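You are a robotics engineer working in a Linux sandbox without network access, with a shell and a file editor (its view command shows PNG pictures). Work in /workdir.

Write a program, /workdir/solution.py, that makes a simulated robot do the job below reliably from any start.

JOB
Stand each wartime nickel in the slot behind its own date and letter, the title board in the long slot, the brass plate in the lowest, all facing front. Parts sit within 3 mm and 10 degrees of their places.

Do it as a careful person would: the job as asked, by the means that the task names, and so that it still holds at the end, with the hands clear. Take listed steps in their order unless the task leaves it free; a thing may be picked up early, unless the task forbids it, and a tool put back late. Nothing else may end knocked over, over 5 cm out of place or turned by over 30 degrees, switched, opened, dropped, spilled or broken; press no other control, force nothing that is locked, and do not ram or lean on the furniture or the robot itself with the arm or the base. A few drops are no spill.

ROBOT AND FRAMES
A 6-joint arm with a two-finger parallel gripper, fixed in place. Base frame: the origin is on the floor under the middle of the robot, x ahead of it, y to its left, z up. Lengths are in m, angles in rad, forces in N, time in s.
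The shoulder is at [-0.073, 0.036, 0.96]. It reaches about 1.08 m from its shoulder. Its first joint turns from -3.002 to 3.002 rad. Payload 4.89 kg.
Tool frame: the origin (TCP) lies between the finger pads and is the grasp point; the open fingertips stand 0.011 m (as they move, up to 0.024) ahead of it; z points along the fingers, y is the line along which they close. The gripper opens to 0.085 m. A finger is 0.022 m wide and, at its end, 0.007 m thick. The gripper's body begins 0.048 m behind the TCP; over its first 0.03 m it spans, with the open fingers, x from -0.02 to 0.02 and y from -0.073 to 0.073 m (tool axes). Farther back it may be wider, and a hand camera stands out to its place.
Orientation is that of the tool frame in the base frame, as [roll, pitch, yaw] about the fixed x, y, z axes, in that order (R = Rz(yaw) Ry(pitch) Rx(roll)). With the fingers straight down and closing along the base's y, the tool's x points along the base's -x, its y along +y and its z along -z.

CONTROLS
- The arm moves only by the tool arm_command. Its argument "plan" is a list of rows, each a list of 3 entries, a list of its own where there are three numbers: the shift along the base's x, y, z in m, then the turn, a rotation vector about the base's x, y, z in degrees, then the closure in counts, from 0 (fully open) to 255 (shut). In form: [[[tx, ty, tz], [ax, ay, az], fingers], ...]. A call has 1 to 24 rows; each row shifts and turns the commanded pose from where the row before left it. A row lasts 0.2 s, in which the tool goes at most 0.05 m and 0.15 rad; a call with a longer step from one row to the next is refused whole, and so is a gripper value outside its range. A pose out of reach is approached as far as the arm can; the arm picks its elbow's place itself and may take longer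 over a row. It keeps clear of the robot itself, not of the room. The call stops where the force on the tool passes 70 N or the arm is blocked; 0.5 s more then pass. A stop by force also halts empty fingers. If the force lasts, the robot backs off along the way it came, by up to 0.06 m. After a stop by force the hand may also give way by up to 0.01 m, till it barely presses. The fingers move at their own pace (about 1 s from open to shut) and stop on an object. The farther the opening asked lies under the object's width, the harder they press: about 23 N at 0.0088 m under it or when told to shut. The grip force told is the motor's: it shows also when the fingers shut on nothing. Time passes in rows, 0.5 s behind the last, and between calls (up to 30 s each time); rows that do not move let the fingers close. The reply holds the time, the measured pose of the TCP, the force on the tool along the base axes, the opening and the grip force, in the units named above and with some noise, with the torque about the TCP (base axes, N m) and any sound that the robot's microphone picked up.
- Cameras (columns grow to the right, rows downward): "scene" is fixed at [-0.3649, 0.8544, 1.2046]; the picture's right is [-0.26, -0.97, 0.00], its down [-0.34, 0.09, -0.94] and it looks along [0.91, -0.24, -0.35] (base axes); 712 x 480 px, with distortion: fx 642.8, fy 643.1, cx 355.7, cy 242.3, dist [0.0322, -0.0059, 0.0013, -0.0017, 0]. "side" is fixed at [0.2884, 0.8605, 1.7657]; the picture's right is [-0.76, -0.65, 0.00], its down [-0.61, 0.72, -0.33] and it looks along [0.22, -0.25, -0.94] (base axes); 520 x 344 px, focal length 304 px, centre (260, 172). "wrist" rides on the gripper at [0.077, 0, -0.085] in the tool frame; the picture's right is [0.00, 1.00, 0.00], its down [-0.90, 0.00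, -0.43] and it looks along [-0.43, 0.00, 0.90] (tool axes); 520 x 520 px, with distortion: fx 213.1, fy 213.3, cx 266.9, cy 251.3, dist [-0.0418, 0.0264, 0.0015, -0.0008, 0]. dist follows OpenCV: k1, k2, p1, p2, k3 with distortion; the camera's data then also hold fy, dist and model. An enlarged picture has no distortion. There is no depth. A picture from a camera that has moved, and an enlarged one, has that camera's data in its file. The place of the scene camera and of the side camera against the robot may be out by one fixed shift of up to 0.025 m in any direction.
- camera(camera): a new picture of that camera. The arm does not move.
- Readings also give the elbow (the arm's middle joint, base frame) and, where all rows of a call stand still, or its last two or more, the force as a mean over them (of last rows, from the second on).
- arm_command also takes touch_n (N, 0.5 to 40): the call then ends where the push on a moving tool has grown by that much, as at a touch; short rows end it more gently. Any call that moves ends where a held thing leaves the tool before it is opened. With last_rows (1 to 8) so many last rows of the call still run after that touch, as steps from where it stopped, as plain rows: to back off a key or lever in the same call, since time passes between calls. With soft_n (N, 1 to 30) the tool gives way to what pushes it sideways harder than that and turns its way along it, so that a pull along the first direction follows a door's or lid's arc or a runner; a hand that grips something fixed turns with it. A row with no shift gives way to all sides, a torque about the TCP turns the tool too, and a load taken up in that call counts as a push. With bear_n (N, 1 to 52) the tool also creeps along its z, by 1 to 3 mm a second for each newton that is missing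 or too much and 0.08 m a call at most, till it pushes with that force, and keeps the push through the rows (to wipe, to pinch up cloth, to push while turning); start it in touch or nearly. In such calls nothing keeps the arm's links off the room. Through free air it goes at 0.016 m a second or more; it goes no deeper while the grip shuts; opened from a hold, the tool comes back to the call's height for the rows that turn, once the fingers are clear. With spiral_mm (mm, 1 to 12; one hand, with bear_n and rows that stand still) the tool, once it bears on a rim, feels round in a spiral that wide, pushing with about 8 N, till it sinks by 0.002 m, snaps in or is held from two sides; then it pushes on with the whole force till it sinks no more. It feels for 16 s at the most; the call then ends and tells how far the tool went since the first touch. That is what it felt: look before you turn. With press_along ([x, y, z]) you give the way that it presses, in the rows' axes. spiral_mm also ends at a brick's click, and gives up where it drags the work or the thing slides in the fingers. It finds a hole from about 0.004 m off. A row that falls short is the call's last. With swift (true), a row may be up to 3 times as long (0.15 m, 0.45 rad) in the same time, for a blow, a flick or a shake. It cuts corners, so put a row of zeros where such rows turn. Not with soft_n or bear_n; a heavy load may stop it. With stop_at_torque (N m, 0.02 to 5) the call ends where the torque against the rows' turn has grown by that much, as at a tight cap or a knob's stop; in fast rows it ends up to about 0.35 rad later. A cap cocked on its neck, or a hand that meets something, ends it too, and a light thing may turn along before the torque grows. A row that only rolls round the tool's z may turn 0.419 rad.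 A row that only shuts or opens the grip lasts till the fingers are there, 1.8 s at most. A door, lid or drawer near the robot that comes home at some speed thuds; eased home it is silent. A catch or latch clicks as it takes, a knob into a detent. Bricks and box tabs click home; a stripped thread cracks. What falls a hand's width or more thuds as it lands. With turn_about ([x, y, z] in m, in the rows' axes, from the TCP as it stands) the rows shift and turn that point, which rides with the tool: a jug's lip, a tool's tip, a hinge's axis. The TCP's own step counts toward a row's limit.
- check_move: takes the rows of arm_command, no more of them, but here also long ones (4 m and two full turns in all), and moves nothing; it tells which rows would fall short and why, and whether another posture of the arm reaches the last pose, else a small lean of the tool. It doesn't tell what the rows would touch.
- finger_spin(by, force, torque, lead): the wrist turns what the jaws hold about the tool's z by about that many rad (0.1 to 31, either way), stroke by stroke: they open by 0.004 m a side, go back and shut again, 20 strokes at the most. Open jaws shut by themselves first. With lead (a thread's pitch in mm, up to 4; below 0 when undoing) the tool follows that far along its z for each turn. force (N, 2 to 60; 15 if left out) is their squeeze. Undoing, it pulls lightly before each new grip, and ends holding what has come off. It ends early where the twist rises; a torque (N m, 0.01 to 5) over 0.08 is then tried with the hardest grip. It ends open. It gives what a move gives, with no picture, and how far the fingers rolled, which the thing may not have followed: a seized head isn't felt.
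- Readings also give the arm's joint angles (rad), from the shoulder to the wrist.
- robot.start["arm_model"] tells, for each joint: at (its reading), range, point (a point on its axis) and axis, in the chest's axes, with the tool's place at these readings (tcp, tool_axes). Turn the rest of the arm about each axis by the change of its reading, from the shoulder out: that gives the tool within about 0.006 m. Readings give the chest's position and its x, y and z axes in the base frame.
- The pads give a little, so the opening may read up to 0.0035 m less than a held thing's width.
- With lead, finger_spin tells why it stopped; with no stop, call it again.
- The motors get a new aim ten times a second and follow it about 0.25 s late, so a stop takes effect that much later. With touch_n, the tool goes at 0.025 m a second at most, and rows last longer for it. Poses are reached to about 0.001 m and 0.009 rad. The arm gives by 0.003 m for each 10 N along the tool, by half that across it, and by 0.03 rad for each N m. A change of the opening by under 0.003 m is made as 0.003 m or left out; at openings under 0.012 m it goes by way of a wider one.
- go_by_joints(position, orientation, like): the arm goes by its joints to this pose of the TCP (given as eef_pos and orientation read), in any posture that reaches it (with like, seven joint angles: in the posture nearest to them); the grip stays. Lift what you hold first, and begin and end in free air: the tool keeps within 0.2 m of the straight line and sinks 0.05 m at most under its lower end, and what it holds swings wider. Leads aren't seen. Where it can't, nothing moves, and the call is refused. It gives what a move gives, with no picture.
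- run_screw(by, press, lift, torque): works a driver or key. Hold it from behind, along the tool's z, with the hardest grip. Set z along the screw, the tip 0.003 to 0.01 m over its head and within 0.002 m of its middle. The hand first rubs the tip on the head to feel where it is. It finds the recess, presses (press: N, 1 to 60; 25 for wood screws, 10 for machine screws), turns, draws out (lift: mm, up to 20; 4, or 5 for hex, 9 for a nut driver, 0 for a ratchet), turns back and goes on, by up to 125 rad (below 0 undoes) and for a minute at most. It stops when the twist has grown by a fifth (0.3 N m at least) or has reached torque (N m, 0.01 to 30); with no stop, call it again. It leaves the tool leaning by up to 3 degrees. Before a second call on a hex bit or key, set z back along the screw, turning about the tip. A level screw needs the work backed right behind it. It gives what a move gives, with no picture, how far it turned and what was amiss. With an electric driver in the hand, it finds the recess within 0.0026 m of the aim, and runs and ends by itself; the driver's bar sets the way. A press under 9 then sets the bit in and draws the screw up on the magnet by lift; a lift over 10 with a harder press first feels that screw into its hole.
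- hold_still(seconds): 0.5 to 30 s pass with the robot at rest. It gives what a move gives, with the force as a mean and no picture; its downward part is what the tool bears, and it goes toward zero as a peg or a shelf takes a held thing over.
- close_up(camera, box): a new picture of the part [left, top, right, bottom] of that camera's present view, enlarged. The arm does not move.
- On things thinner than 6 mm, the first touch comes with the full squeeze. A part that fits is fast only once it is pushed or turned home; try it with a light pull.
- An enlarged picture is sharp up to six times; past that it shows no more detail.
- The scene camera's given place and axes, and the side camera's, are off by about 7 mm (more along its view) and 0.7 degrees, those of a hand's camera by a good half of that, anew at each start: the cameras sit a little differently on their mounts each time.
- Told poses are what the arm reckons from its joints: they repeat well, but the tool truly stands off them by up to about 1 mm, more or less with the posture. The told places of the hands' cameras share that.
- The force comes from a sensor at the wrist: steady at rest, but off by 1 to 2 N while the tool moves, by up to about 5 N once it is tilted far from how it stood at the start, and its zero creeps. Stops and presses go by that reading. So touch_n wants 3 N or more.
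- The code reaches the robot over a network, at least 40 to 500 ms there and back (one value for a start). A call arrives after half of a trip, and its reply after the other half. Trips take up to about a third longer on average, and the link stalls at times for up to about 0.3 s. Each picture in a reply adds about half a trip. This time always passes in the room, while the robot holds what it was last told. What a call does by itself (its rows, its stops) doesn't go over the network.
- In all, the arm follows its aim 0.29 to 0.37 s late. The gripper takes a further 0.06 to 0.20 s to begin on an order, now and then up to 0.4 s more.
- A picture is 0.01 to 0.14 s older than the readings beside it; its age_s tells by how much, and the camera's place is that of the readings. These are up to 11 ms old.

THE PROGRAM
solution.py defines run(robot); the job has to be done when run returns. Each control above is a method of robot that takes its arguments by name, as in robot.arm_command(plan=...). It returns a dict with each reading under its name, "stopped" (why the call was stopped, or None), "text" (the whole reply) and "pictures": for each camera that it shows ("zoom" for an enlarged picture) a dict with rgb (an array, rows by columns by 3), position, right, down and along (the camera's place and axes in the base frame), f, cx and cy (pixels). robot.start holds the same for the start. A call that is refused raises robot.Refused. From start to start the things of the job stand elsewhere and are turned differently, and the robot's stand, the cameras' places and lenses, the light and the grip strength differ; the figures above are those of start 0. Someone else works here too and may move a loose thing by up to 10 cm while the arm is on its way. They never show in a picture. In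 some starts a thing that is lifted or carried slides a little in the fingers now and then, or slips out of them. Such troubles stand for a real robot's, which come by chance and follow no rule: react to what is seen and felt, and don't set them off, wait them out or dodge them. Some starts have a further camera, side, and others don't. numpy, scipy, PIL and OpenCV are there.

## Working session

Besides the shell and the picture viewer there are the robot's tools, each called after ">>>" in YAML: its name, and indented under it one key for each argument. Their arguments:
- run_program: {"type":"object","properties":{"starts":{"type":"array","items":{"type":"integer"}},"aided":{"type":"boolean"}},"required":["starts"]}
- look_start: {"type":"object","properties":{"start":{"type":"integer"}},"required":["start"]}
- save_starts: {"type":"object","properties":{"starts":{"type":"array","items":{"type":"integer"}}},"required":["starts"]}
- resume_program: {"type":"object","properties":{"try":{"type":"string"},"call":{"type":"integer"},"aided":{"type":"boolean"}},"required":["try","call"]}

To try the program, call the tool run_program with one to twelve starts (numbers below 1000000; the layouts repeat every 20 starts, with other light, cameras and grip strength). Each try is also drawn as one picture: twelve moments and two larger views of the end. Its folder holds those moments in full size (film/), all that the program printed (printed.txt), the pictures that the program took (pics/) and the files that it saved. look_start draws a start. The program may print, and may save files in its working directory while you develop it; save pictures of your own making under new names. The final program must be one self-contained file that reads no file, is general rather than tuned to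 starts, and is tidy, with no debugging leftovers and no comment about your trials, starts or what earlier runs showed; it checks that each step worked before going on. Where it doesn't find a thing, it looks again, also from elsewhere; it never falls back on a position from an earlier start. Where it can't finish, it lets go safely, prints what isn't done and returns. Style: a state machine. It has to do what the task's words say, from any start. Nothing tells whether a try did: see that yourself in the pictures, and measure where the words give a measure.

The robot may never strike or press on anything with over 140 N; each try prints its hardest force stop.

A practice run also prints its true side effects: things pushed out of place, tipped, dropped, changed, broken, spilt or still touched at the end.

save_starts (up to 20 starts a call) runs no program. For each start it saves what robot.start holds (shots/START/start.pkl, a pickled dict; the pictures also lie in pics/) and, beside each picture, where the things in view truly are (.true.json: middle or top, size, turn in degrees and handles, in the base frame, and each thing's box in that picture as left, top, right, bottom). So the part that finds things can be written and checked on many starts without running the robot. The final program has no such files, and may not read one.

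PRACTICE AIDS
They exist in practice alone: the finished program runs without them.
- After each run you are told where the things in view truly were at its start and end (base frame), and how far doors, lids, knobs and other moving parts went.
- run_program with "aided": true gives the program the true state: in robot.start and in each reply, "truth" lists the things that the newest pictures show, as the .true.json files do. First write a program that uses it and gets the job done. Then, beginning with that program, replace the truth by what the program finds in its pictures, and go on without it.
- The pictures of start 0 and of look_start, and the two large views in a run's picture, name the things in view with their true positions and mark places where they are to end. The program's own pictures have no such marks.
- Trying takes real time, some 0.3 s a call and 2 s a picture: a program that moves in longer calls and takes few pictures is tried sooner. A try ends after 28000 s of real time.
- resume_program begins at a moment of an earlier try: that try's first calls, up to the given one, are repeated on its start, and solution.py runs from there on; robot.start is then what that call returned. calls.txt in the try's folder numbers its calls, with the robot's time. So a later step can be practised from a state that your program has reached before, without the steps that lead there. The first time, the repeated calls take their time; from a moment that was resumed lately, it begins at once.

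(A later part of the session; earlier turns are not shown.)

```bash
cd /workdir && cat src/a_model.py src/e_room.py
```

```text
"""Stands the wartime nickels, the title board and the brass plate in the stepped stand.

The hand camera finds every thing by its lettering. It is first calibrated on the stand's
labels; each part is then sighted, gripped, carried, lowered by touch and checked.
Poses are 4x4 matrices, lengths are in metres. A part's and the stand's x runs along the
lettering, y to the back and z up.
"""
import base64
import functools
import itertools
import math

import cv2
import numpy as np
from scipy.optimize import least_squares, linear_sum_assignment
from scipy.spatial.transform import Rotation

MM = 0.001
DEG = math.pi / 180
UP = np.array([0.0, 0.0, 1.0])


# ---------------------------------------------------------------- poses

def pose(position=(0, 0, 0), rotation=np.eye(3)):
    result = np.eye(4)
    result[:3, :3] = rotation
    result[:3, 3] = position
    return result


def turn(vector):
    return pose(rotation=cv2.Rodrigues(np.array(vector, float))[0])


def upright(position, yaw):
    return pose(position) @ turn(UP * yaw)


def inverse(frame):
    return pose(-frame[:3, 3] @ frame[:3, :3], frame[:3, :3].T)


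def shifted(frame, shift):
    return pose(shift) @ frame


def carry(frame, points):
    """The points as the frame, or each of several frames, places them."""
    origin = frame[:3, 3] if frame.ndim == 2 else frame[..., None, :3, 3]
    return np.asarray(points) @ frame[..., :3, :3].swapaxes(-1, -2) + origin


def nudged(frame, change):
    """The frame shifted by change[:3] and turned by change[3:], both in its own axes."""
    return frame @ pose(change[:3]) @ turn(change[3:6])


def turn_between(first, second):
    return Rotation.from_matrix(second[:3, :3] @ first[:3, :3].T).as_rotvec()


def angle_between(first, second):
    return float(np.linalg.norm(turn_between(first, second)))


def distance(first, second):
    return float(np.linalg.norm(first[:3, 3] - second[:3, 3]))


def bearing(vector):
    return math.atan2(vector[1], vector[0])


def heading(angle):
    return np.array([math.cos(angle), math.sin(angle), 0.0])


def lattice(size, count):
    """Points that fill a box of that size, so many along each edge."""
    return np.array(list(itertools.product(np.linspace(-0.5, 0.5, count), repeat=3))) * size


def corners(size):
    return lattice(size, 2)


# ---------------------------------------------------------------- the things

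# One-bit picture of the lettering at 0.2 mm a pixel: the pieces of the dates and the plate's
# words in the top row, the title board's words below.
LETTERING = """
@SHEET@
"""
SHEET = cv2.imdecode(np.frombuffer(base64.b64decode(LETTERING), np.uint8), 0) / np.float32(255)
SHEET_PITCH = 0.2 * MM
DATES = ["1942 P", "1942 S", "1943 P", "1943 D", "1943 S", "1944 P", "1944 D", "1944 S",
         "1945 P", "1945 D", "1945 S"]
FACE = pose(rotation=[[1, 0, 0], [0, 0, -1], [0, 1, 0]])
QUARTER_TURNS = [turn([0, quarter * math.pi / 2, 0]) for quarter in range(4)]
HALF_TURNS = [np.eye(4), turn(UP * math.pi)]


class Print:
    """Lettering on a thing: its picture, its place there and the tone in which it is bright."""

    def __init__(self, ink, width, place, tone, date=None):
        self.ink, self.place, self.tone, self.date = ink, place, tone, date
        self.size = np.array([width, width * ink.shape[0] / ink.shape[1]])

    def picture(self, pitch, blur=0.7):
        cols, rows = np.round(self.size / pitch).astype(int)
        step = pitch * self.ink.shape[1] / self.size[0]
        soft = cv2.GaussianBlur(self.ink, (0, 0), blur * step)
        across, down = np.array(self.ink.shape[::-1]) - 1 - step * np.array([cols - 1, rows - 1])
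        grid = np.array([[step, 0, across / 2], [0, step, down / 2]])
        return cv2.warpAffine(soft, grid, (cols, rows), borderMode=cv2.BORDER_REPLICATE,
                              flags=cv2.INTER_LINEAR | cv2.WARP_INVERSE_MAP)


def date_ink(date):
    """The date set from its pieces. Dates are printed to one width, so a wide D shrinks them."""
    digit, letter = 105 + 40 * "2345".index(date[3]), 265 + 50 * "PDS".index(date[5])
    ink = np.zeros((60, 210), np.float32)
    ink[5:55, 5:110] = SHEET[:50, :105]
    ink[5:55, 110:150] = SHEET[:50, digit:digit + 40]
    ink[5:55, 160:210] = SHEET[:50, letter:letter + 50]
    scale = 0.9846 if date[5] == "D" else 1.0
    return cv2.warpAffine(ink, np.array([[scale, 0, 6.5 * (1 - scale)],
                                         [0, scale, 29.5 * (1 - scale)]]), (210, 60))


DATE_INK = {date: date_ink(date) for date in DATES}
DATE_INK[None] = np.mean(list(DATE_INK.values()), axis=0)


class Kind:
    """A sort of part: its size, how deep its slot is and how high its rest on the tray."""

    def __init__(self, size, slot_depth, rest_height, overlap, lean):
        self.size = np.array(size) * MM
        self.slot_depth, self.rest_height = slot_depth * MM, rest_height * MM
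        self.overlap, self.lean = overlap * MM, lean * DEG
        self.spins = QUARTER_TURNS if size[0] == size[2] else QUARTER_TURNS[::2]

    def face_print(self, ink, width, x, z, tone):
        place = pose([x * MM, -self.size[1] / 2, z * MM]) @ FACE
        return Print(ink, width * MM, place, tone)


HOLDER = Kind((50, 6, 50), 9, 9, 25, 3.0)
TITLE = Kind((160, 6, 85), 19, 20, 28, 2.0)
PLATE = Kind((70, 4, 28), 8, 9, 13, 4.0)
TRAY_SIZE = np.array([240, 200, 8]) * MM
BACK_REST = np.array([0, 68, 0]) * MM


def holder_prints(date):
    return [HOLDER.face_print(DATE_INK[date], 43.0, 0, 16.5, "white")]


TITLE_PRINTS = [TITLE.face_print(SHEET[52:115, 0:355], 70.5, -32.3, 27.7, "gold"),
                TITLE.face_print(SHEET[52:115, 355:680], 64.5, 35.3, 27.7, "gold"),
                TITLE.face_print(SHEET[137:197, 160:520], 71.5, 0, 11.1, "gold")]
# The brass mirrors what is around it, so its words may differ from it in colour alone, and its
# top edge shines.
PLATE_PRINTS = [PLATE.face_print(SHEET[:50, 415:715], 59.1, 0, 3.3, tone)
                for tone in ("dark", "dull")]
PLATE_EDGE = Print(np.pad(np.ones((20, 345), np.float32), 15), 75 * MM,
                   pose(UP * PLATE.size[2] / 2), "paper")

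STAND_SIZE = np.array([260, 200, 70]) * MM
STEPS = [(-100 * MM, 14 * MM), (-72 * MM, 30 * MM), (-24 * MM, 50 * MM), (24 * MM, 70 * MM)]
LABELS = np.array([[63 * (k - (count - 1) / 2), -60.75 + 48 * row, 30.3 + 20 * row]
                   for row, count in enumerate((4, 4, 3)) for k in range(count)]) * MM
LABEL_SIZE = np.array([46, 15]) * MM
LABEL_TO_SLOT = np.array([0, 15, -0.3]) * MM
LONG_SLOT = np.array([0, 86.1, 70]) * MM
LOWEST_SLOT = np.array([0, -87.7, 14]) * MM


def label_print(index, date):
    return Print(DATE_INK[date], 42 * MM, pose(LABELS[index]), "dark", date)


class Part:
    """A thing to be stood, and what is known of it."""

    def __init__(self, name, kind, prints, mouth=None):
        self.name, self.kind, self.prints = name, kind, prints
        self.marks = prints + [PLATE_EDGE] * (kind is PLATE)
        self.mouth = mouth      # the mouth of its own slot, in the stand's frame
        self.rest = None        # its frame as it stood on its tray
        self.pose = None        # its frame as last seen, or None while it is missing
        self.last = None        # its frame before it went missing
        self.berth = None       # its frame in the stand's, while it is in a slot there
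        self.shade = None
        self.read = True        # whether its lettering has shown which way round it is
        self.moved = False
        self.placed = False
        self.attempts = 0
        self.searches = 0
        self.barred = []        # grasps that have failed on it

    def berth_at(self, mouth, spin=np.eye(4)):
        """The part's frame in the stand's, when it is stood in that slot and turned so."""
        height = np.abs(spin[2, :3]) @ self.kind.size
        return shifted(spin, mouth + UP * (height / 2 - self.kind.slot_depth))

    @property
    def seat(self):
        return self.berth_at(self.mouth)

    def mislay(self):
        if self.pose is not None:
            self.last = self.pose
        self.pose, self.berth, self.placed = None, None, False


# ---------------------------------------------------------------- the room as known

# How far a thing may be off its expected frame, along and about its own axes.
LOOSE = np.array([50 * MM, 50 * MM, 30 * MM, 0.5 * DEG, 0.5 * DEG, 10 * DEG])
ON_TABLE = np.array([50 * MM, 50 * MM, 0.7 * MM, 0.15 * DEG, 0.15 * DEG, 10 * DEG])
STANDING = np.array([20 * MM, 20 * MM, 0.25 * MM, 1 * DEG, 0.2 * DEG, 10 * DEG])
IN_SLOT = np.array([20 * MM, 0.3 * MM, 20 * MM, 1 * DEG, 10 * DEG, 0.5 * DEG])
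FREE = np.array([20 * MM, 20 * MM, 20 * MM, 15 * DEG, 15 * DEG, 15 * DEG])
SEATED = np.array([2.4, 2.4, 3.2]) * MM


class Room:
    """Where the table, the stand and the parts are, as far as the pictures have shown."""

    def __init__(self, table):
        self.table = table
        self.stand = None
        self.labels = [label_print(k, None) for k in range(len(LABELS))]
        self.parts = [Part(date, HOLDER, holder_prints(date)) for date in DATES]
        self.parts += [Part("title board", TITLE, TITLE_PRINTS, LONG_SLOT),
                       Part("brass plate", PLATE, PLATE_PRINTS, LOWEST_SLOT)]
        self.named = {part.name: part for part in self.parts}

    def fixtures(self):
        """The table, the stand, the trays and their rests, as boxes (frame, size)."""
        boxes = [(pose([0, 0, self.table - 0.05]), np.array([4, 4, 0.1]))]
        for front, top in STEPS if self.stand is not None else []:
            depth = STAND_SIZE[1] / 2 - front
            boxes.append((self.stand @ pose([0, front + depth / 2, top / 2]),
                          np.array([STAND_SIZE[0], depth, top])))
        for part in self.parts:
            if part.rest is not None:
                width, thickness, height = part.kind.size
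                boxes.append((part.rest @ pose(UP * (part.kind.rest_height - height) / 2),
                              np.array([width + 14 * MM, thickness + 10 * MM, part.kind.rest_height])))
                if part.kind is not HOLDER:
                    boxes.append((self.tray_of(part), TRAY_SIZE))
        return boxes

    @staticmethod
    def tray_of(part):
        return part.rest @ pose(-BACK_REST - UP * (part.kind.size[2] + TRAY_SIZE[2]) / 2)

    def others(self, part=None, seated=False):
        """The other parts as boxes, where they are or else where they are to end."""
        return [(self.seat_of(other) if seated else other.pose, other.kind.size)
                for other in self.parts if other is not part and other.pose is not None]

    def covered(self, part, frame, others):
        """Whether another part is in the way of this one at that frame or just above."""
        points = carry(frame, lattice(part.kind.size, 9))
        return clearances(np.vstack([points + UP * rise * MM for rise in (0, 13, 30)]), others) < -2 * MM

    def seat_of(self, part):
        return self.stand @ part.seat

    def in_stand(self, frame):
        inside = np.abs(carry(inverse(self.stand), frame[:3, 3])[:2]) < STAND_SIZE[:2] / 2
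        return inside.all() and is_upright(frame)

    def stopovers(self, part, others, near):
        """Frames at which to set a part down for a new grasp.

        It may stand in a free slot, stand on a tray behind an empty rest, or lie on that rest.
        """
        def nearest_free(frames, count):
            free = [frame for frame in frames if not self.covered(part, frame, others)]
            return sorted(free, key=lambda frame: np.linalg.norm(frame[:3, 3] - near))[:count]
        _, thickness, height = part.kind.size
        seats = [self.seat_of(other) for other in self.parts if other.kind is part.kind]
        frames = [seat @ pose(UP * (np.abs(spin[2, :3]) @ part.kind.size - height) / 2) @ spin @ flip
                  for seat in [self.seat_of(part)] + nearest_free(seats, 1)
                  for spin in QUARTER_TURNS for flip in HALF_TURNS]
        rests = [other.rest @ pose(-UP * HOLDER.size[2] / 2) for other in self.parts
                 if other.kind is HOLDER and other.moved]
        behind = [rest @ pose([0, 33 * MM, height / 2]) for rest in rests if part.kind is not TITLE]
        frames += [frame @ flip for frame in nearest_free(behind, 2) for flip in HALF_TURNS]
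        face_down = (part.last if part.pose is None else part.pose)[2, 1] > 0.5
        lying = pose(UP * (HOLDER.rest_height + thickness / 2)) @ turn([math.pi * (face_down - 0.5), 0, 0])
        return frames + [frame @ turn([0, eighth * 45 * DEG, 0])
                         for frame in nearest_free([rest @ lying for rest in rests], 2)
                         for eighth in range(8)]

    def is_known(self, frame):
        return any(distance(frame, other) < 5 * MM for other, _ in self.others())

    def standing_height(self, kind):
        return self.table + TRAY_SIZE[2] + kind.size[2] / 2

    def spot_stand(self, view, level, spread):
        """The stand's frame and sightings in a view, wherever it is; or None."""
        found = [track([view], guess, self.labels, spread, 8 * MM, 4)
                 for guess in stand_guesses(view, level)[:3]]
        return max(filter(None, found), key=lambda fit: len(fit[1]), default=None)

    def note_stand(self, view, anywhere):
        """Updates the stand's frame, and that of the parts in it. Tells whether it was seen."""
        prior = shifted(self.stand, UP * (self.table - self.stand[2, 3]))
        found = (track([view], prior, self.labels, ON_TABLE, 5 * MM, 3)
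                 or anywhere and self.spot_stand(view, self.table, ON_TABLE))
        if not found or not self.labels_agree(view, *found):
            return False
        self.stand = found[0]
        for part in self.parts:
            if part.berth is not None:
                part.pose = self.stand @ part.berth
        return True

    def labels_agree(self, view, frame, sightings):
        """Whether the labels read as they should; a fit that is one slot off does not."""
        right = [DATES[date_scores(view, frame @ s.lettering.place, s.lettering.size[0], "dark").argmax()]
                 == s.lettering.date for s in sightings]
        return np.mean(right) > 0.6

    def note_rest(self, part, frame):
        """Notes a part that stands on its tray. A tray that has moved takes its rests along."""
        half = UP * part.kind.size[2] / 2
        rest = upright(carry(frame, -half) + half, bearing(frame[:, 0]))
        if part.kind is not HOLDER and part.rest is not None and distance(part.rest, rest) > 4 * MM:
            tray = [(self.tray_of(part), TRAY_SIZE + UP)]
            for other in self.parts:
                if other.moved and clearances(other.rest[None, :3, 3], tray) < 0:
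                    other.rest = rest @ inverse(part.rest) @ other.rest
        part.pose, part.rest = frame, rest

    def note_resting(self, view, part):
        """Tells whether the view shows the part in its rest, where it may lean."""
        rest = shifted(part.rest, UP * (self.standing_height(part.kind) - part.rest[2, 3]))
        for lean in (0, -8 * DEG, 8 * DEG):
            found = track([view], leaning(rest, part.kind, lean), part.prints, STANDING, 6 * MM)
            if found and (part.kind is not HOLDER or read_holder(view, found[0]) == part.name):
                self.note_rest(part, found[0])
                return True
        return False

    def note_standing(self, view):
        """Notes each missing part that stands on a tray in this view."""
        wanted = {part.name: part for part in self.parts if part.pose is None and not part.moved}
        searches = [(HOLDER, holder_prints(None), None)] if set(wanted) & set(DATES) else []
        searches += [(p.kind, p.prints, p) for p in wanted.values() if p.kind is not HOLDER]
        for kind, prints, known in searches:
            for guess in standing_guesses(view, prints[0], self.standing_height(kind)):
                found = not self.is_known(guess) and track([view], guess, prints, STANDING, 6 * MM)
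                part = found and (known or wanted.get(read_holder(view, found[0])))
                if part:
                    self.note_rest(part, found[0])
                    part.shade = shade_of(view, part.pose, kind)

    def note_part(self, part, frame, views):
        """Notes the part at that frame; or the holder that it turns out to be, by its date.

        The views are those that show its lettering.
        """
        if part.kind is HOLDER and views:
            view = max(views, key=lambda view: view.facing(frame @ FACE))
            other = self.named.get(read_holder(view, frame), part)
            if other is not part and not other.placed:
                part.mislay()
                other.mislay()
                part.last, part = other.last, other
        error = inverse(self.seat_of(part)) @ frame
        part.pose, part.moved, part.searches = frame, True, 0
        part.read = part.read or bool(views)
        part.placed = ((np.abs(error[:3, 3] + UP * MM) < SEATED).all()
                       and angle_between(error, np.eye(4)) < 7 * DEG
                       and (part.kind is PLATE or bool(views)))
        if part.placed:
            part.berth, part.pose = part.seat, self.seat_of(part)
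        return part

    def note_slotted(self, views, part):
        """Tells whether the views show the part in the slot into which it was put."""
        fits = [track(views, self.stand @ part.berth @ spin, part.marks, IN_SLOT, 8 * MM)
                for spin in part.kind.spins]
        frame, sightings = max(filter(None, fits), key=lambda fit: len(reading(fit[1])),
                               default=(None, []))
        if not reading(sightings):
            if len(sightings) < 2:
                return False
            if not part.read and max(view.facing(frame @ FACE) for view in views) > 0.43:
                frame = frame @ HALF_TURNS[1]
        part = self.note_part(part, frame, reading(sightings))
        part.berth = inverse(self.stand) @ part.pose
        return True

    def by_lettering(self, views, part):
        """The frame of a part that is about upright, from its lettering in two views or more."""
        for view in views:
            guesses = [part.rest, self.seat_of(part)]
            guesses += standing_guesses(view, part.prints[0], self.standing_height(part.kind))
            for guess in guesses:
                found = not self.is_known(guess) and track([view], guess, part.prints, FREE, 10 * MM)
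                found = found and track(views, found[0], part.prints, FREE, 6 * MM)
                if found and len(set(reading(found[1]))) > 1 and not self.is_known(found[0]):
                    return found[0], reading(found[1])
        return None

    def by_outline(self, views, part, near):
        """The frame of a part that lies or leans anyhow, and the views that show its lettering."""
        evidence = [Evidence(view, part, self.others(part)) for view in views]
        guesses = outline_guesses(evidence, part.kind, near)
        guesses += [[part.rest], [part.rest @ HALF_TURNS[1]], [self.seat_of(part)]]
        frame, score = fit_outline(evidence, part.kind, guesses)
        tint = max(seen.tint(frame, Wireframe(part.kind)) for seen in evidence)
        frame, read_in = orient(views, part, frame)
        if (score > 0.45 and tint > -0.5 or read_in) and not self.is_known(frame):
            return frame, read_in
        return None
```

```bash
cd /workdir && cat src/b_vision.py src/b_vision2.py
```

```text
# ---------------------------------------------------------------- seeing

TONES = {"white": lambda rgb: rgb.min(axis=2),
         "gold": lambda rgb: rgb[..., 0],
         "dark": lambda rgb: 255 - (rgb[..., 0] + rgb[..., 1]) / 2,
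         "dull": lambda rgb: 255 + rgb[..., 2] - rgb[..., 0],
         "paper": lambda rgb: rgb[..., 1]}


class View:
    """An enlarged picture of the hand camera, whose told place is corrected by mount."""

    def __init__(self, picture, mount):
        self.rgb = picture["rgb"].astype(np.float32)
        axes = np.column_stack([picture["right"], picture["down"], picture["along"]])
        self.told = pose(picture["position"], Rotation.from_matrix(axes).as_matrix())
        self.lens = np.array([[picture["f"], 0, picture["cx"] - 0.5],
                              [0, picture["f"], picture["cy"] - 0.5], [0, 0, 1]])
        self.tones = {}
        self.set_mount(mount)

    def set_mount(self, mount):
        self.camera = nudged(self.told, mount)
        self.eye = self.camera[:3, 3]
        self.matrix = self.lens @ inverse(self.camera)[:3]

    def project(self, points):
        image = np.asarray(points) @ self.matrix[:, :3].T + self.matrix[:, 3]
        return image[..., :2] / np.maximum(image[..., 2:], 1e-6)

    def shows(self, points):
        pixels = self.project(points)
        return ((pixels > 1) & (pixels < np.array(self.rgb.shape[1::-1]) - 2)).all(axis=-1)

    def on_level(self, point, height):
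        """Where the line of sight through the point crosses that height."""
        ray = point - self.eye
        return self.eye + ray * (height - self.eye[2]) / ray[2]

    def ground(self, height):
        """The picture's corners on the level plane at that height."""
        rows, cols = self.rgb.shape[:2]
        pixels = np.array([[0, 0, 1], [cols, 0, 1], [cols, rows, 1], [0, rows, 1]])
        rays = pixels @ np.linalg.inv(self.matrix[:, :3]).T
        rays /= np.linalg.norm(rays, axis=1, keepdims=True)
        return self.eye + rays * (height - self.eye[2]) / np.minimum(rays[:, 2:], -0.45)

    def facing(self, plane):
        ray = self.eye - plane[:3, 3]
        return float(ray @ plane[:3, 2] / np.linalg.norm(ray))

    def pitch_at(self, point):
        return float((point - self.eye) @ self.camera[:3, 2] / self.lens[0, 0])

    def flatten(self, plane, shape, pitch, tone):
        """The plane as seen square on, and the map from those pixels to the plane's x, y, 1."""
        if tone not in self.tones:
            self.tones[tone] = np.ascontiguousarray(TONES[tone](self.rgb))
        grid = np.array([[pitch, 0, -pitch * (shape[1] - 1) / 2],
                         [0, -pitch, pitch * (shape[0] - 1) / 2], [0, 0, 1]])
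        flat = cv2.warpPerspective(self.tones[tone], self.matrix @ plane[:, [0, 1, 3]] @ grid,
                                   (int(shape[1]), int(shape[0])),
                                   flags=cv2.INTER_LINEAR | cv2.WARP_INVERSE_MAP,
                                   borderMode=cv2.BORDER_REPLICATE)
        return flat, grid


def on_plane(plane, grid, pixels):
    pixels = np.asarray(pixels, float)
    return carry(plane, (pixels @ grid[:, :2].T + grid[:, 2]) * [1, 1, 0])


def likeness(flat, pattern):
    """Correlation with the pattern at each shift; patches without contrast score nothing."""
    shape = pattern.shape
    centred = pattern - pattern.mean()
    product = cv2.matchTemplate(flat, centred / np.linalg.norm(centred), cv2.TM_CCORR)
    inner = np.s_[:product.shape[0], :product.shape[1]]
    mean = cv2.boxFilter(flat, -1, shape[::-1], anchor=(0, 0))[inner]
    square = cv2.sqrBoxFilter(flat, -1, shape[::-1], anchor=(0, 0))[inner]
    return product / np.sqrt((np.maximum(square - mean ** 2, 0) + 4) * pattern.size)


def peaks(scores, least, count):
    tops = (scores >= cv2.dilate(scores, np.ones((7, 15), np.uint8))) & (scores > least)
    rows, cols = np.nonzero(tops)
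    best = np.argsort(-scores[rows, cols])[:count]
    return [(float(scores[rows[k], cols[k]]), np.array([cols[k], rows[k]])) for k in best]


class Sighting:
    """Points of a thing, in its own frame, and the pixels at which a view shows them."""

    def __init__(self, view, lettering, points, pixels, score):
        self.view, self.lettering = view, lettering
        self.points, self.pixels, self.score = points, pixels, score

    def misfit(self, frame):
        return (self.view.project(carry(frame, self.points)) - self.pixels).ravel()


def sight(view, frame, lettering, reach):
    """Finds the lettering within reach of where a thing at that frame would show it."""
    plane = frame @ lettering.place
    facing = view.facing(plane)
    if facing < 0.2 or not view.shows(plane[:3, 3]):
        return None
    native = view.pitch_at(plane[:3, 3])
    pitch = max(0.3 * MM, 0.8 * native)
    pattern = lettering.picture(pitch, max(0.7, 0.6 * native / math.sqrt(facing) / pitch))
    margin = int(reach / pitch) + 3
    flat, grid = view.flatten(plane, np.array(pattern.shape) + 2 * margin, pitch, lettering.tone)
    _, score, _, shift = cv2.minMaxLoc(likeness(flat, pattern))
    if score < 0.4:
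        return None
    warp = np.array([[1, 0, shift[0]], [0, 1, shift[1]]], np.float32)
    try:
        score, warp = cv2.findTransformECC(
            pattern, flat, warp, cv2.MOTION_AFFINE,
            (cv2.TERM_CRITERIA_COUNT | cv2.TERM_CRITERIA_EPS, 30, 1e-4), None, 3)
    except cv2.error:
        return None
    spots = corners([0.6, 0.6 * (lettering is not PLATE_EDGE), 0])[::2, :2] * pattern.shape[::-1]
    spots += (np.array(pattern.shape[::-1]) - 1) / 2
    found = on_plane(plane, grid, spots @ warp[:, :2].T + warp[:, 2])
    ends = np.array([[0, 0], [1, 0], [1, 1], [0, 1]]) * pattern.shape[::-1]
    whole = view.shows(on_plane(plane, grid, ends @ warp[:, :2].T + warp[:, 2])).all()
    if score < 0.7 or not whole or np.abs(warp[:, :2] - np.eye(2)).max() > 0.45:
        return None
    return Sighting(view, lettering, on_plane(lettering.place, grid, spots + margin),
                    view.project(found), score)


def sight_all(views, frame, prints, reach):
    found = (sight(view, frame, lettering, reach) for view in views for lettering in prints)
    return [sighting for sighting in found if sighting]


def solve(sightings, prior, spread):
    """The frame that fits the sightings, within about spread (own axes) of the prior."""
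    def misfit(change):
        frame = nudged(prior, change * spread)
        return np.concatenate([s.misfit(frame) / 0.3 for s in sightings] + [change])
    change = least_squares(misfit, np.zeros(6), loss="soft_l1", f_scale=2.0, max_nfev=40).x
    return nudged(prior, change * spread)


def track(views, frame, prints, spread, reach, least=1):
    """Refines a thing's frame on its prints. Gives the frame and the sightings, or None."""
    prior, sightings = frame, []
    for window in (reach, min(reach, 4 * MM), 1.5 * MM):
        sightings = sight_all(views, frame, prints, window)
        if len(sightings) < least:
            return None
        frame = solve(sightings, prior, spread)
    sightings = [s for s in sightings if np.abs(s.misfit(frame)).max() < 2.5]
    return (frame, sightings) if len(sightings) >= least else None


def reading(sightings):
    """The views in which the sightings are of lettering."""
    return [s.view for s in sightings if s.lettering is not PLATE_EDGE]


def date_scores(view, plane, width, tone):
    """How well the last digit and the letter of the date on that plane agree with each date."""
    pitch, scores = 0.4 * MM, []
    blur = max(0.7, 0.7 * view.pitch_at(plane[:3, 3]) / pitch)
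    for date in DATES:
        pattern = Print(DATE_INK[date], width, plane, tone).picture(pitch, blur)
        flat, _ = view.flatten(plane, np.array(pattern.shape) + 4, pitch, tone)
        cuts = np.round(np.array([0.52, 0.74, 1.0]) * pattern.shape[1]).astype(int)
        scores.append(np.mean([likeness(flat[:, a:b + 4], pattern[:, a:b]).max()
                               for a, b in zip(cuts, cuts[1:])]))
    return np.array(scores)


def read_holder(view, frame):
    """The date on the holder at that frame, or None where it is in doubt."""
    band = holder_prints(None)[0]
    scores = date_scores(view, frame @ band.place, band.size[0], band.tone)
    second, best = np.sort(scores)[-2:]
    return DATES[scores.argmax()] if best > 0.8 and best - second > 0.025 else None


def stand_guesses(view, level):
    """Frames of a stand on a table at that level whose labels fall on bright oblongs."""
    pitch = 2 * MM
    pattern = np.zeros((12, 27), np.float32)
    pattern[2:10, 2:25] = 1
    pattern[4:8, 4:23] = 0.6
    pattern = cv2.GaussianBlur(pattern, (0, 0), 0.7)
    middle = (np.array(pattern.shape[::-1]) - 1) / 2
    height = level + LABELS[:, 2].mean()
    ground = view.ground(height)
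    guesses = []
    for yaw in np.arange(0, 180, 6) * DEG:
        local = carry(inverse(upright([0, 0, height], yaw)), ground)
        plane = upright([0, 0, height], yaw) @ pose((local.min(0) + local.max(0)) / 2)
        flat, grid = view.flatten(plane, np.ptp(local, axis=0)[1::-1] / pitch + 30, pitch, "paper")
        scores = likeness(flat, pattern)
        near = np.pad(cv2.dilate(scores, np.ones((5, 5), np.uint8)), 1)
        to_plane = np.linalg.inv(view.matrix @ plane[:, [0, 1, 3]] @ grid)
        for (_, pixel), flip in itertools.product(peaks(scores, 0.55, 8), (0, math.pi)):
            point = on_plane(plane, grid, pixel + middle)
            spread = carry(upright([0, 0, 0], yaw + flip), LABELS)
            origins = np.array([view.on_level(point, level + z) for z in LABELS[:, 2]]) - spread
            image = view.project(origins[:, None] + spread) @ to_plane[:, :2].T + to_plane[:, 2]
            cells = np.round(image[..., :2] / image[..., 2:] - middle).astype(int) + 1
            cells = np.clip(cells, 0, np.array(near.shape[::-1]) - 1)
            support = np.maximum(near[cells[..., 1], cells[..., 0]] - 0.3, 0).sum(axis=1)
            guesses.append((support.max(), upright(origins[support.argmax()], yaw + flip)))
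    guesses.sort(key=lambda guess: -guess[0])
    return [frame for support, frame in guesses[:6] if support > 1.2]


def standing_guesses(view, lettering, height):
    """Frames of upright parts, their middle at that height, that would show this lettering."""
    pitch = 0.9 * MM
    pattern = lettering.picture(pitch, 0.9)
    middle = (np.array(pattern.shape[::-1]) - 1) / 2
    level = height + lettering.place[2, 3]
    ground = view.ground(level)
    guesses = []
    for yaw in np.arange(0, 360, 10) * DEG:
        axes = upright([view.eye[0], view.eye[1], level], yaw)
        local = carry(inverse(axes), ground)
        depth = max(local[:, 1].min(), 0.3 * (view.eye[2] - level))
        while depth < local[:, 1].max():
            span = min(np.ptp(local[:, 0]), 2.4 * depth)
            centre = np.clip((local[:, 0].min() + local[:, 0].max()) / 2, -span / 4, span / 4)
            plane = axes @ pose([centre, depth, 0]) @ FACE
            slack = 0.04 * (view.eye[2] - level) + 4 * MM
            shape = np.array(pattern.shape) + [2 * slack / pitch, span / pitch]
            flat, grid = view.flatten(plane, shape, pitch, lettering.tone)
            for score, pixel in peaks(likeness(flat, pattern), 0.55, 4):
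                point = view.on_level(on_plane(plane, grid, pixel + middle), level)
                if view.shows(point):
                    frame = upright(point, yaw) @ pose(-lettering.place[:3, 3])
                    guesses.append((score, frame))
            depth *= 1.08
    return best_apart(guesses)


def best_apart(guesses, count=12):
    kept = []
    for _, frame in sorted(guesses, key=lambda guess: -guess[0]):
        if len(kept) < count and all(distance(frame, other) > 20 * MM for other in kept):
            kept.append(frame)
    return kept



# ---------------------------------------------------------------- seeing a part that has fallen

COIN_RADIUS = 10.6 * MM
COIN_HEIGHT = -2 * MM
ROUGH = np.array([1 * MM, 1 * MM, 1 * MM, 0.7 * DEG, 1 * DEG, 1 * DEG])


def shades(rgb):
    """Redness, yellowness and brightness of each pixel, all as logarithms."""
    logs = np.log(cv2.GaussianBlur(rgb, (0, 0), 0.8) + 4)
    return np.dstack([logs[..., 0] - logs[..., 1], logs[..., 1] - logs[..., 2], logs.mean(axis=2)])


def shade_of(view, frame, kind):
    """The shade of a part's front."""
    plane = frame @ pose([0, -kind.size[1] / 2, kind.size[2] / 5]) @ FACE
    spots = np.mgrid[-0.4:0.4:9j, -0.25:0.25:5j, 0:1].reshape(3, -1).T * kind.size[[0, 2, 1]]
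    return np.median(sample(shades(view.rgb), view.project(carry(plane, spots))[None])[0], axis=0)


def sample(image, pixels):
    return cv2.remap(image, np.ascontiguousarray(pixels, np.float32), None, cv2.INTER_LINEAR)


class Wireframe:
    """Short strokes along a part's edges and coin rims, each with the two faces that meet there."""

    def __init__(self, kind):
        strokes = []
        for a, b, c in ((0, 1, 2), (2, 1, 0)):
            for first, second, step in itertools.product((-1, 1), (-1, 1), np.arange(-3.5, 4) / 8):
                along, side, face = np.eye(3)[a], first * np.eye(3)[c], second * np.eye(3)[b]
                middle = (along * step + (side + face) / 2) * kind.size
                strokes.append((middle, along, face, side, kind.size[a] / 8))
        for sign, angle in itertools.product((-1, 1), np.arange(12) * 30 * DEG):
            if kind is HOLDER:
                face, spoke = sign * np.eye(3)[1], np.array([math.cos(angle), 0, math.sin(angle)])
                middle = face * kind.size / 2 + UP * COIN_HEIGHT + COIN_RADIUS * spoke
                strokes.append((middle, np.cross(face, spoke), face, 0 * face, 10 * MM))
        middles, alongs, self.faces, self.sides, self.weights = map(np.array, zip(*strokes))
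        self.middles, self.on_coin = middles, ~self.sides.any(axis=1)
        self.points = np.vstack([middles, middles + alongs * MM]).astype(np.float32)
        inner = np.mgrid[-0.4:0.4:6j, 0:1, -0.4:0.4:4j].reshape(3, -1).T * kind.size
        self.inner = inner.astype(np.float32)
        self.outer = 1.6 * self.inner[np.abs(inner / kind.size).max(axis=1) > 0.39]

    def strengths(self, eyes):
        """How much each stroke counts, for eyes given in the part's frame."""
        face = eyes @ self.faces.T - (self.middles * self.faces).sum(axis=1)
        side = eyes @ self.sides.T - (self.middles * self.sides).sum(axis=1)
        edge = np.array([0, 1, 0.3])[(face > 0).astype(int) + (side > 0)]
        coin = np.clip(2.5 * face / np.linalg.norm(eyes, axis=1, keepdims=True), 0, 1)
        return np.where(self.on_coin, coin, edge) * self.weights


class Evidence:
    """What one view shows of a part: edges, its colour and coins. Known things are left out."""

    def __init__(self, view, part, known):
        self.view = view
        self.free = np.ones(view.rgb.shape[:2], np.float32)
        for frame, size in known:
            outline = view.project(carry(frame, corners(size + 2 * MM)))
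            if np.abs(outline).max() < 5000:
                cv2.fillConvexPoly(self.free, cv2.convexHull(outline.astype(np.int32)), 0)
        self.shades = shades(view.rgb)
        across, down = (cv2.Sobel(self.shades * np.float32([2, 2, 1]), -1, *order, scale=1 / 8)
                        for order in ((1, 0), (0, 1)))
        xx, yy, xy = ((a * b).sum(axis=2) for a, b in ((across, across), (down, down), (across, down)))
        size = np.sqrt(xx + yy) + 1e-6
        slant = np.dstack([yy - xx, -2 * xy]) * (self.free / (size * (size + 0.035)))[..., None]
        self.edges = [cv2.GaussianBlur(slant, (0, 0), blur) * gain
                      for blur, gain in ((5, 3), (2.5, 1.7), (0.6, 1))]
        self.colour = None
        if part.kind is not HOLDER:
            red, yellow, light = np.moveaxis(self.shades - part.shade.astype(np.float32), 2, 0)
            if part.kind is TITLE:
                match = np.minimum((0.17 - red - yellow) / 0.1, (1.0 - light) / 0.3)
            else:
                match = np.minimum((yellow - red + 0.22) / 0.1,
                                   (light + 0.7 + 1.5 * np.maximum(yellow, 0)) / 0.3)
            self.colour = cv2.GaussianBlur(np.clip(match, -1, 1) * self.free, (0, 0), 4)

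    def coins(self):
        """Frames of holders that would show the coins in this view, each in both its slants."""
        grey = np.clip((self.shades[..., 2] - 2) * 70, 0, 255).astype(np.uint8)
        found = []
        for region in cv2.MSER_create(3, 60, 6000, 0.5).detectRegions(grey)[0]:
            hull = cv2.convexHull(region)
            spread = np.cov(region.T) + np.eye(2) / 12
            area = 4 * math.pi * math.sqrt(max(np.linalg.det(spread), 0))
            if (len(hull) < 8 or len(region) < 0.985 * area
                    or self.free[region[:, 1], region[:, 0]].mean() < 0.7):
                continue
            rays = np.c_[region, np.ones(len(region))] @ np.linalg.inv(self.view.matrix[:, :3]).T
            rays /= np.linalg.norm(rays, axis=1, keepdims=True)
            (_, minor, major), axes = np.linalg.eigh(np.cov(rays.T))
            ray, ratio = rays.mean(axis=0), math.sqrt(minor / major)
            centre = self.view.eye + ray * COIN_RADIUS / (2 * math.sqrt(major))
            if ratio > 0.18 and all(np.linalg.norm(centre - c) > 8 * MM for c, _ in found):
                found += [(centre, ratio * ray + sign * math.sqrt(1 - ratio ** 2) * axes[:, 1])
                          for sign in (-1, 1)]
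        return [facing_frame(centre + normal * HOLDER.size[1] / 2, normal) for centre, normal in found]

    def pixels(self, frames, points):
        matrices = (self.view.matrix @ frames).astype(np.float32)
        image = points @ matrices[:, :, :3].transpose(0, 2, 1) + matrices[:, None, :, 3]
        return image[..., :2] / np.maximum(image[..., 2:], 1e-3)

    def tint(self, frame, wireframe):
        """How well the part's colour fills its face at that frame."""
        if self.colour is None:
            return 1
        return sample(self.colour, self.pixels(frame[None], wireframe.inner)).mean()

    def agreement(self, frames, wireframe, level):
        """For each frame, how well the part there explains the view, and how much of it shows."""
        middles, ends = np.split(self.pixels(frames, wireframe.points), 2, axis=1)
        across, down = np.moveaxis(ends - middles, 2, 0)
        slant = sample(self.edges[level], middles)
        along = ((slant[..., 0] * (across ** 2 - down ** 2) + slant[..., 1] * 2 * across * down)
                 / (across ** 2 + down ** 2 + 0.05))
        eyes = np.einsum("nij,ni->nj", frames[:, :3, :3], self.view.eye - frames[:, :3, 3])
        strengths = wireframe.strengths(eyes)
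        score = (np.maximum(along, -0.1) * strengths).sum(axis=1)
        if self.colour is not None:
            inside = sample(self.colour, self.pixels(frames, wireframe.inner)).mean(axis=1)
            around = sample(self.colour, self.pixels(frames, wireframe.outer))
            open_to_view = np.abs(eyes[:, 1]) / np.linalg.norm(eyes, axis=1) + 0.15
            score += ((inside - np.maximum(around, 0).mean(axis=1)) * open_to_view
                      * strengths.sum(axis=1) * (1.0, 0.5, 0.2)[level])
        return score, strengths.sum(axis=1)


def facing_frame(position, back):
    """A frame at the position whose y runs along back."""
    across = np.cross(back, UP + [0.01, 0.02, 0])
    across /= np.linalg.norm(across)
    return pose(position, np.column_stack([across, back / np.linalg.norm(back),
                                           np.cross(across, back) / np.linalg.norm(back)]))


def outline_guesses(evidence, kind, near):
    """Many rough frames for the part, from the coins or from the patches of its colour."""
    if kind is HOLDER:
        coins = [frame for seen in evidence for frame in seen.coins()
                 if -0.035 < frame[2, 3] - near[2] < 0.12]
        return [[frame @ turn([0, spin * DEG, 0]) @ pose(-UP * COIN_HEIGHT)
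                 for spin in range(0, 360, 10)] for frame in coins]
    cells = near + np.mgrid[-0.16:0.16:65j, -0.16:0.16:65j, -0.02:0.1:25j].reshape(3, 65, -1).T
    votes = sum(sample(cv2.GaussianBlur(np.maximum(seen.colour, 0), (0, 0), kind.size[2] * 400),
                       seen.view.project(cells)) ** 0.5 for seen in evidence).ravel()
    best = np.argsort(-votes)[:3000:10]
    centres = best_apart([(votes[k], pose(cells.reshape(-1, 3)[k])) for k in best], 3)
    backs = [math.sin(slope) * heading(yaw) + math.cos(slope) * UP
             for slope in np.arange(1, 92, 15) * DEG
             for yaw in np.linspace(0, math.tau, 1 + int(24 * math.sin(slope)), endpoint=False)]
    spins = np.array([turn([0, spin * DEG, 0]) for spin in range(0, 180, 12)])
    return [list(facing_frame(centre[:3, 3], back) @ spins) for centre in centres for back in backs]


def fit_outline(evidence, kind, groups):
    """The frame whose outline best agrees with the views, and its score; from groups of guesses."""
    wireframe, chance = Wireframe(kind), np.random.default_rng(0)

    def scores(frames, level):
        sums = sum(np.array(seen.agreement(frames.reshape(-1, 4, 4), wireframe, level))
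                   for seen in evidence)
        return (sums[0] / sums[1]).reshape(frames.shape[:-2])

    def changed(frames, changes):
        steps = np.tile(np.eye(4), (*changes.shape[:-1], 1, 1))
        steps[..., :3, 3] = changes[..., :3]
        steps[..., :3, :3] = Rotation.from_rotvec(
            changes[..., 3:].reshape(-1, 3)).as_matrix().reshape(*changes.shape[:-1], 3, 3)
        return frames @ steps

    frames = np.array([group[k] for group in groups
                       for k in np.argsort(-scores(np.array(group), 0))[:3]])
    size = np.r_[[1, 1, 1], 2.5 / kind.size[[2, 0, 0]]] * (2 if kind is TITLE else 1)
    for level, count, spread in ((0, 24, 4 * MM), (1, 12, 2 * MM), (2, 4, 1 * MM), (2, 4, 0.4 * MM)):
        frames = frames[np.argsort(-scores(frames, level))[:count]]
        if spread == 1 * MM and kind is HOLDER:
            frames = np.vstack([frames @ spin for spin in QUARTER_TURNS])
        for shrink in np.geomspace(1, 0.35, 7):
            changes = chance.normal(size=(len(frames), 40, 6)) * size * spread * shrink
            order = np.argsort(-scores(changed(frames[:, None], changes), level), axis=1)
            frames = changed(frames, np.take_along_axis(changes, order[:, :4, None], 1).mean(axis=1))
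    final = scores(frames, 2)
    return frames[final.argmax()], float(final.max())


def orient(views, part, frame):
    """Tells front from back and top from bottom, by the lettering or else by the turn before.

    Gives the frame and the views that show the lettering.
    """
    same = [frame @ spin @ flip for spin in part.kind.spins for flip in HALF_TURNS]
    seen = [sum(s.score for s in sight_all(views, option, part.prints, 4 * MM)) for option in same]
    if max(seen) > 0:
        frame = same[np.argmax(seen)]
    else:
        frame = min(same[:2] if part.kind is HOLDER else same,
                    key=lambda option: angle_between(option, part.last)
                    + 3 * max(view.facing(option @ FACE) for view in views))
    frame, sightings = track(views, frame, part.marks, ROUGH, 5 * MM) or (frame, [])
    return frame, reading(sightings)
```

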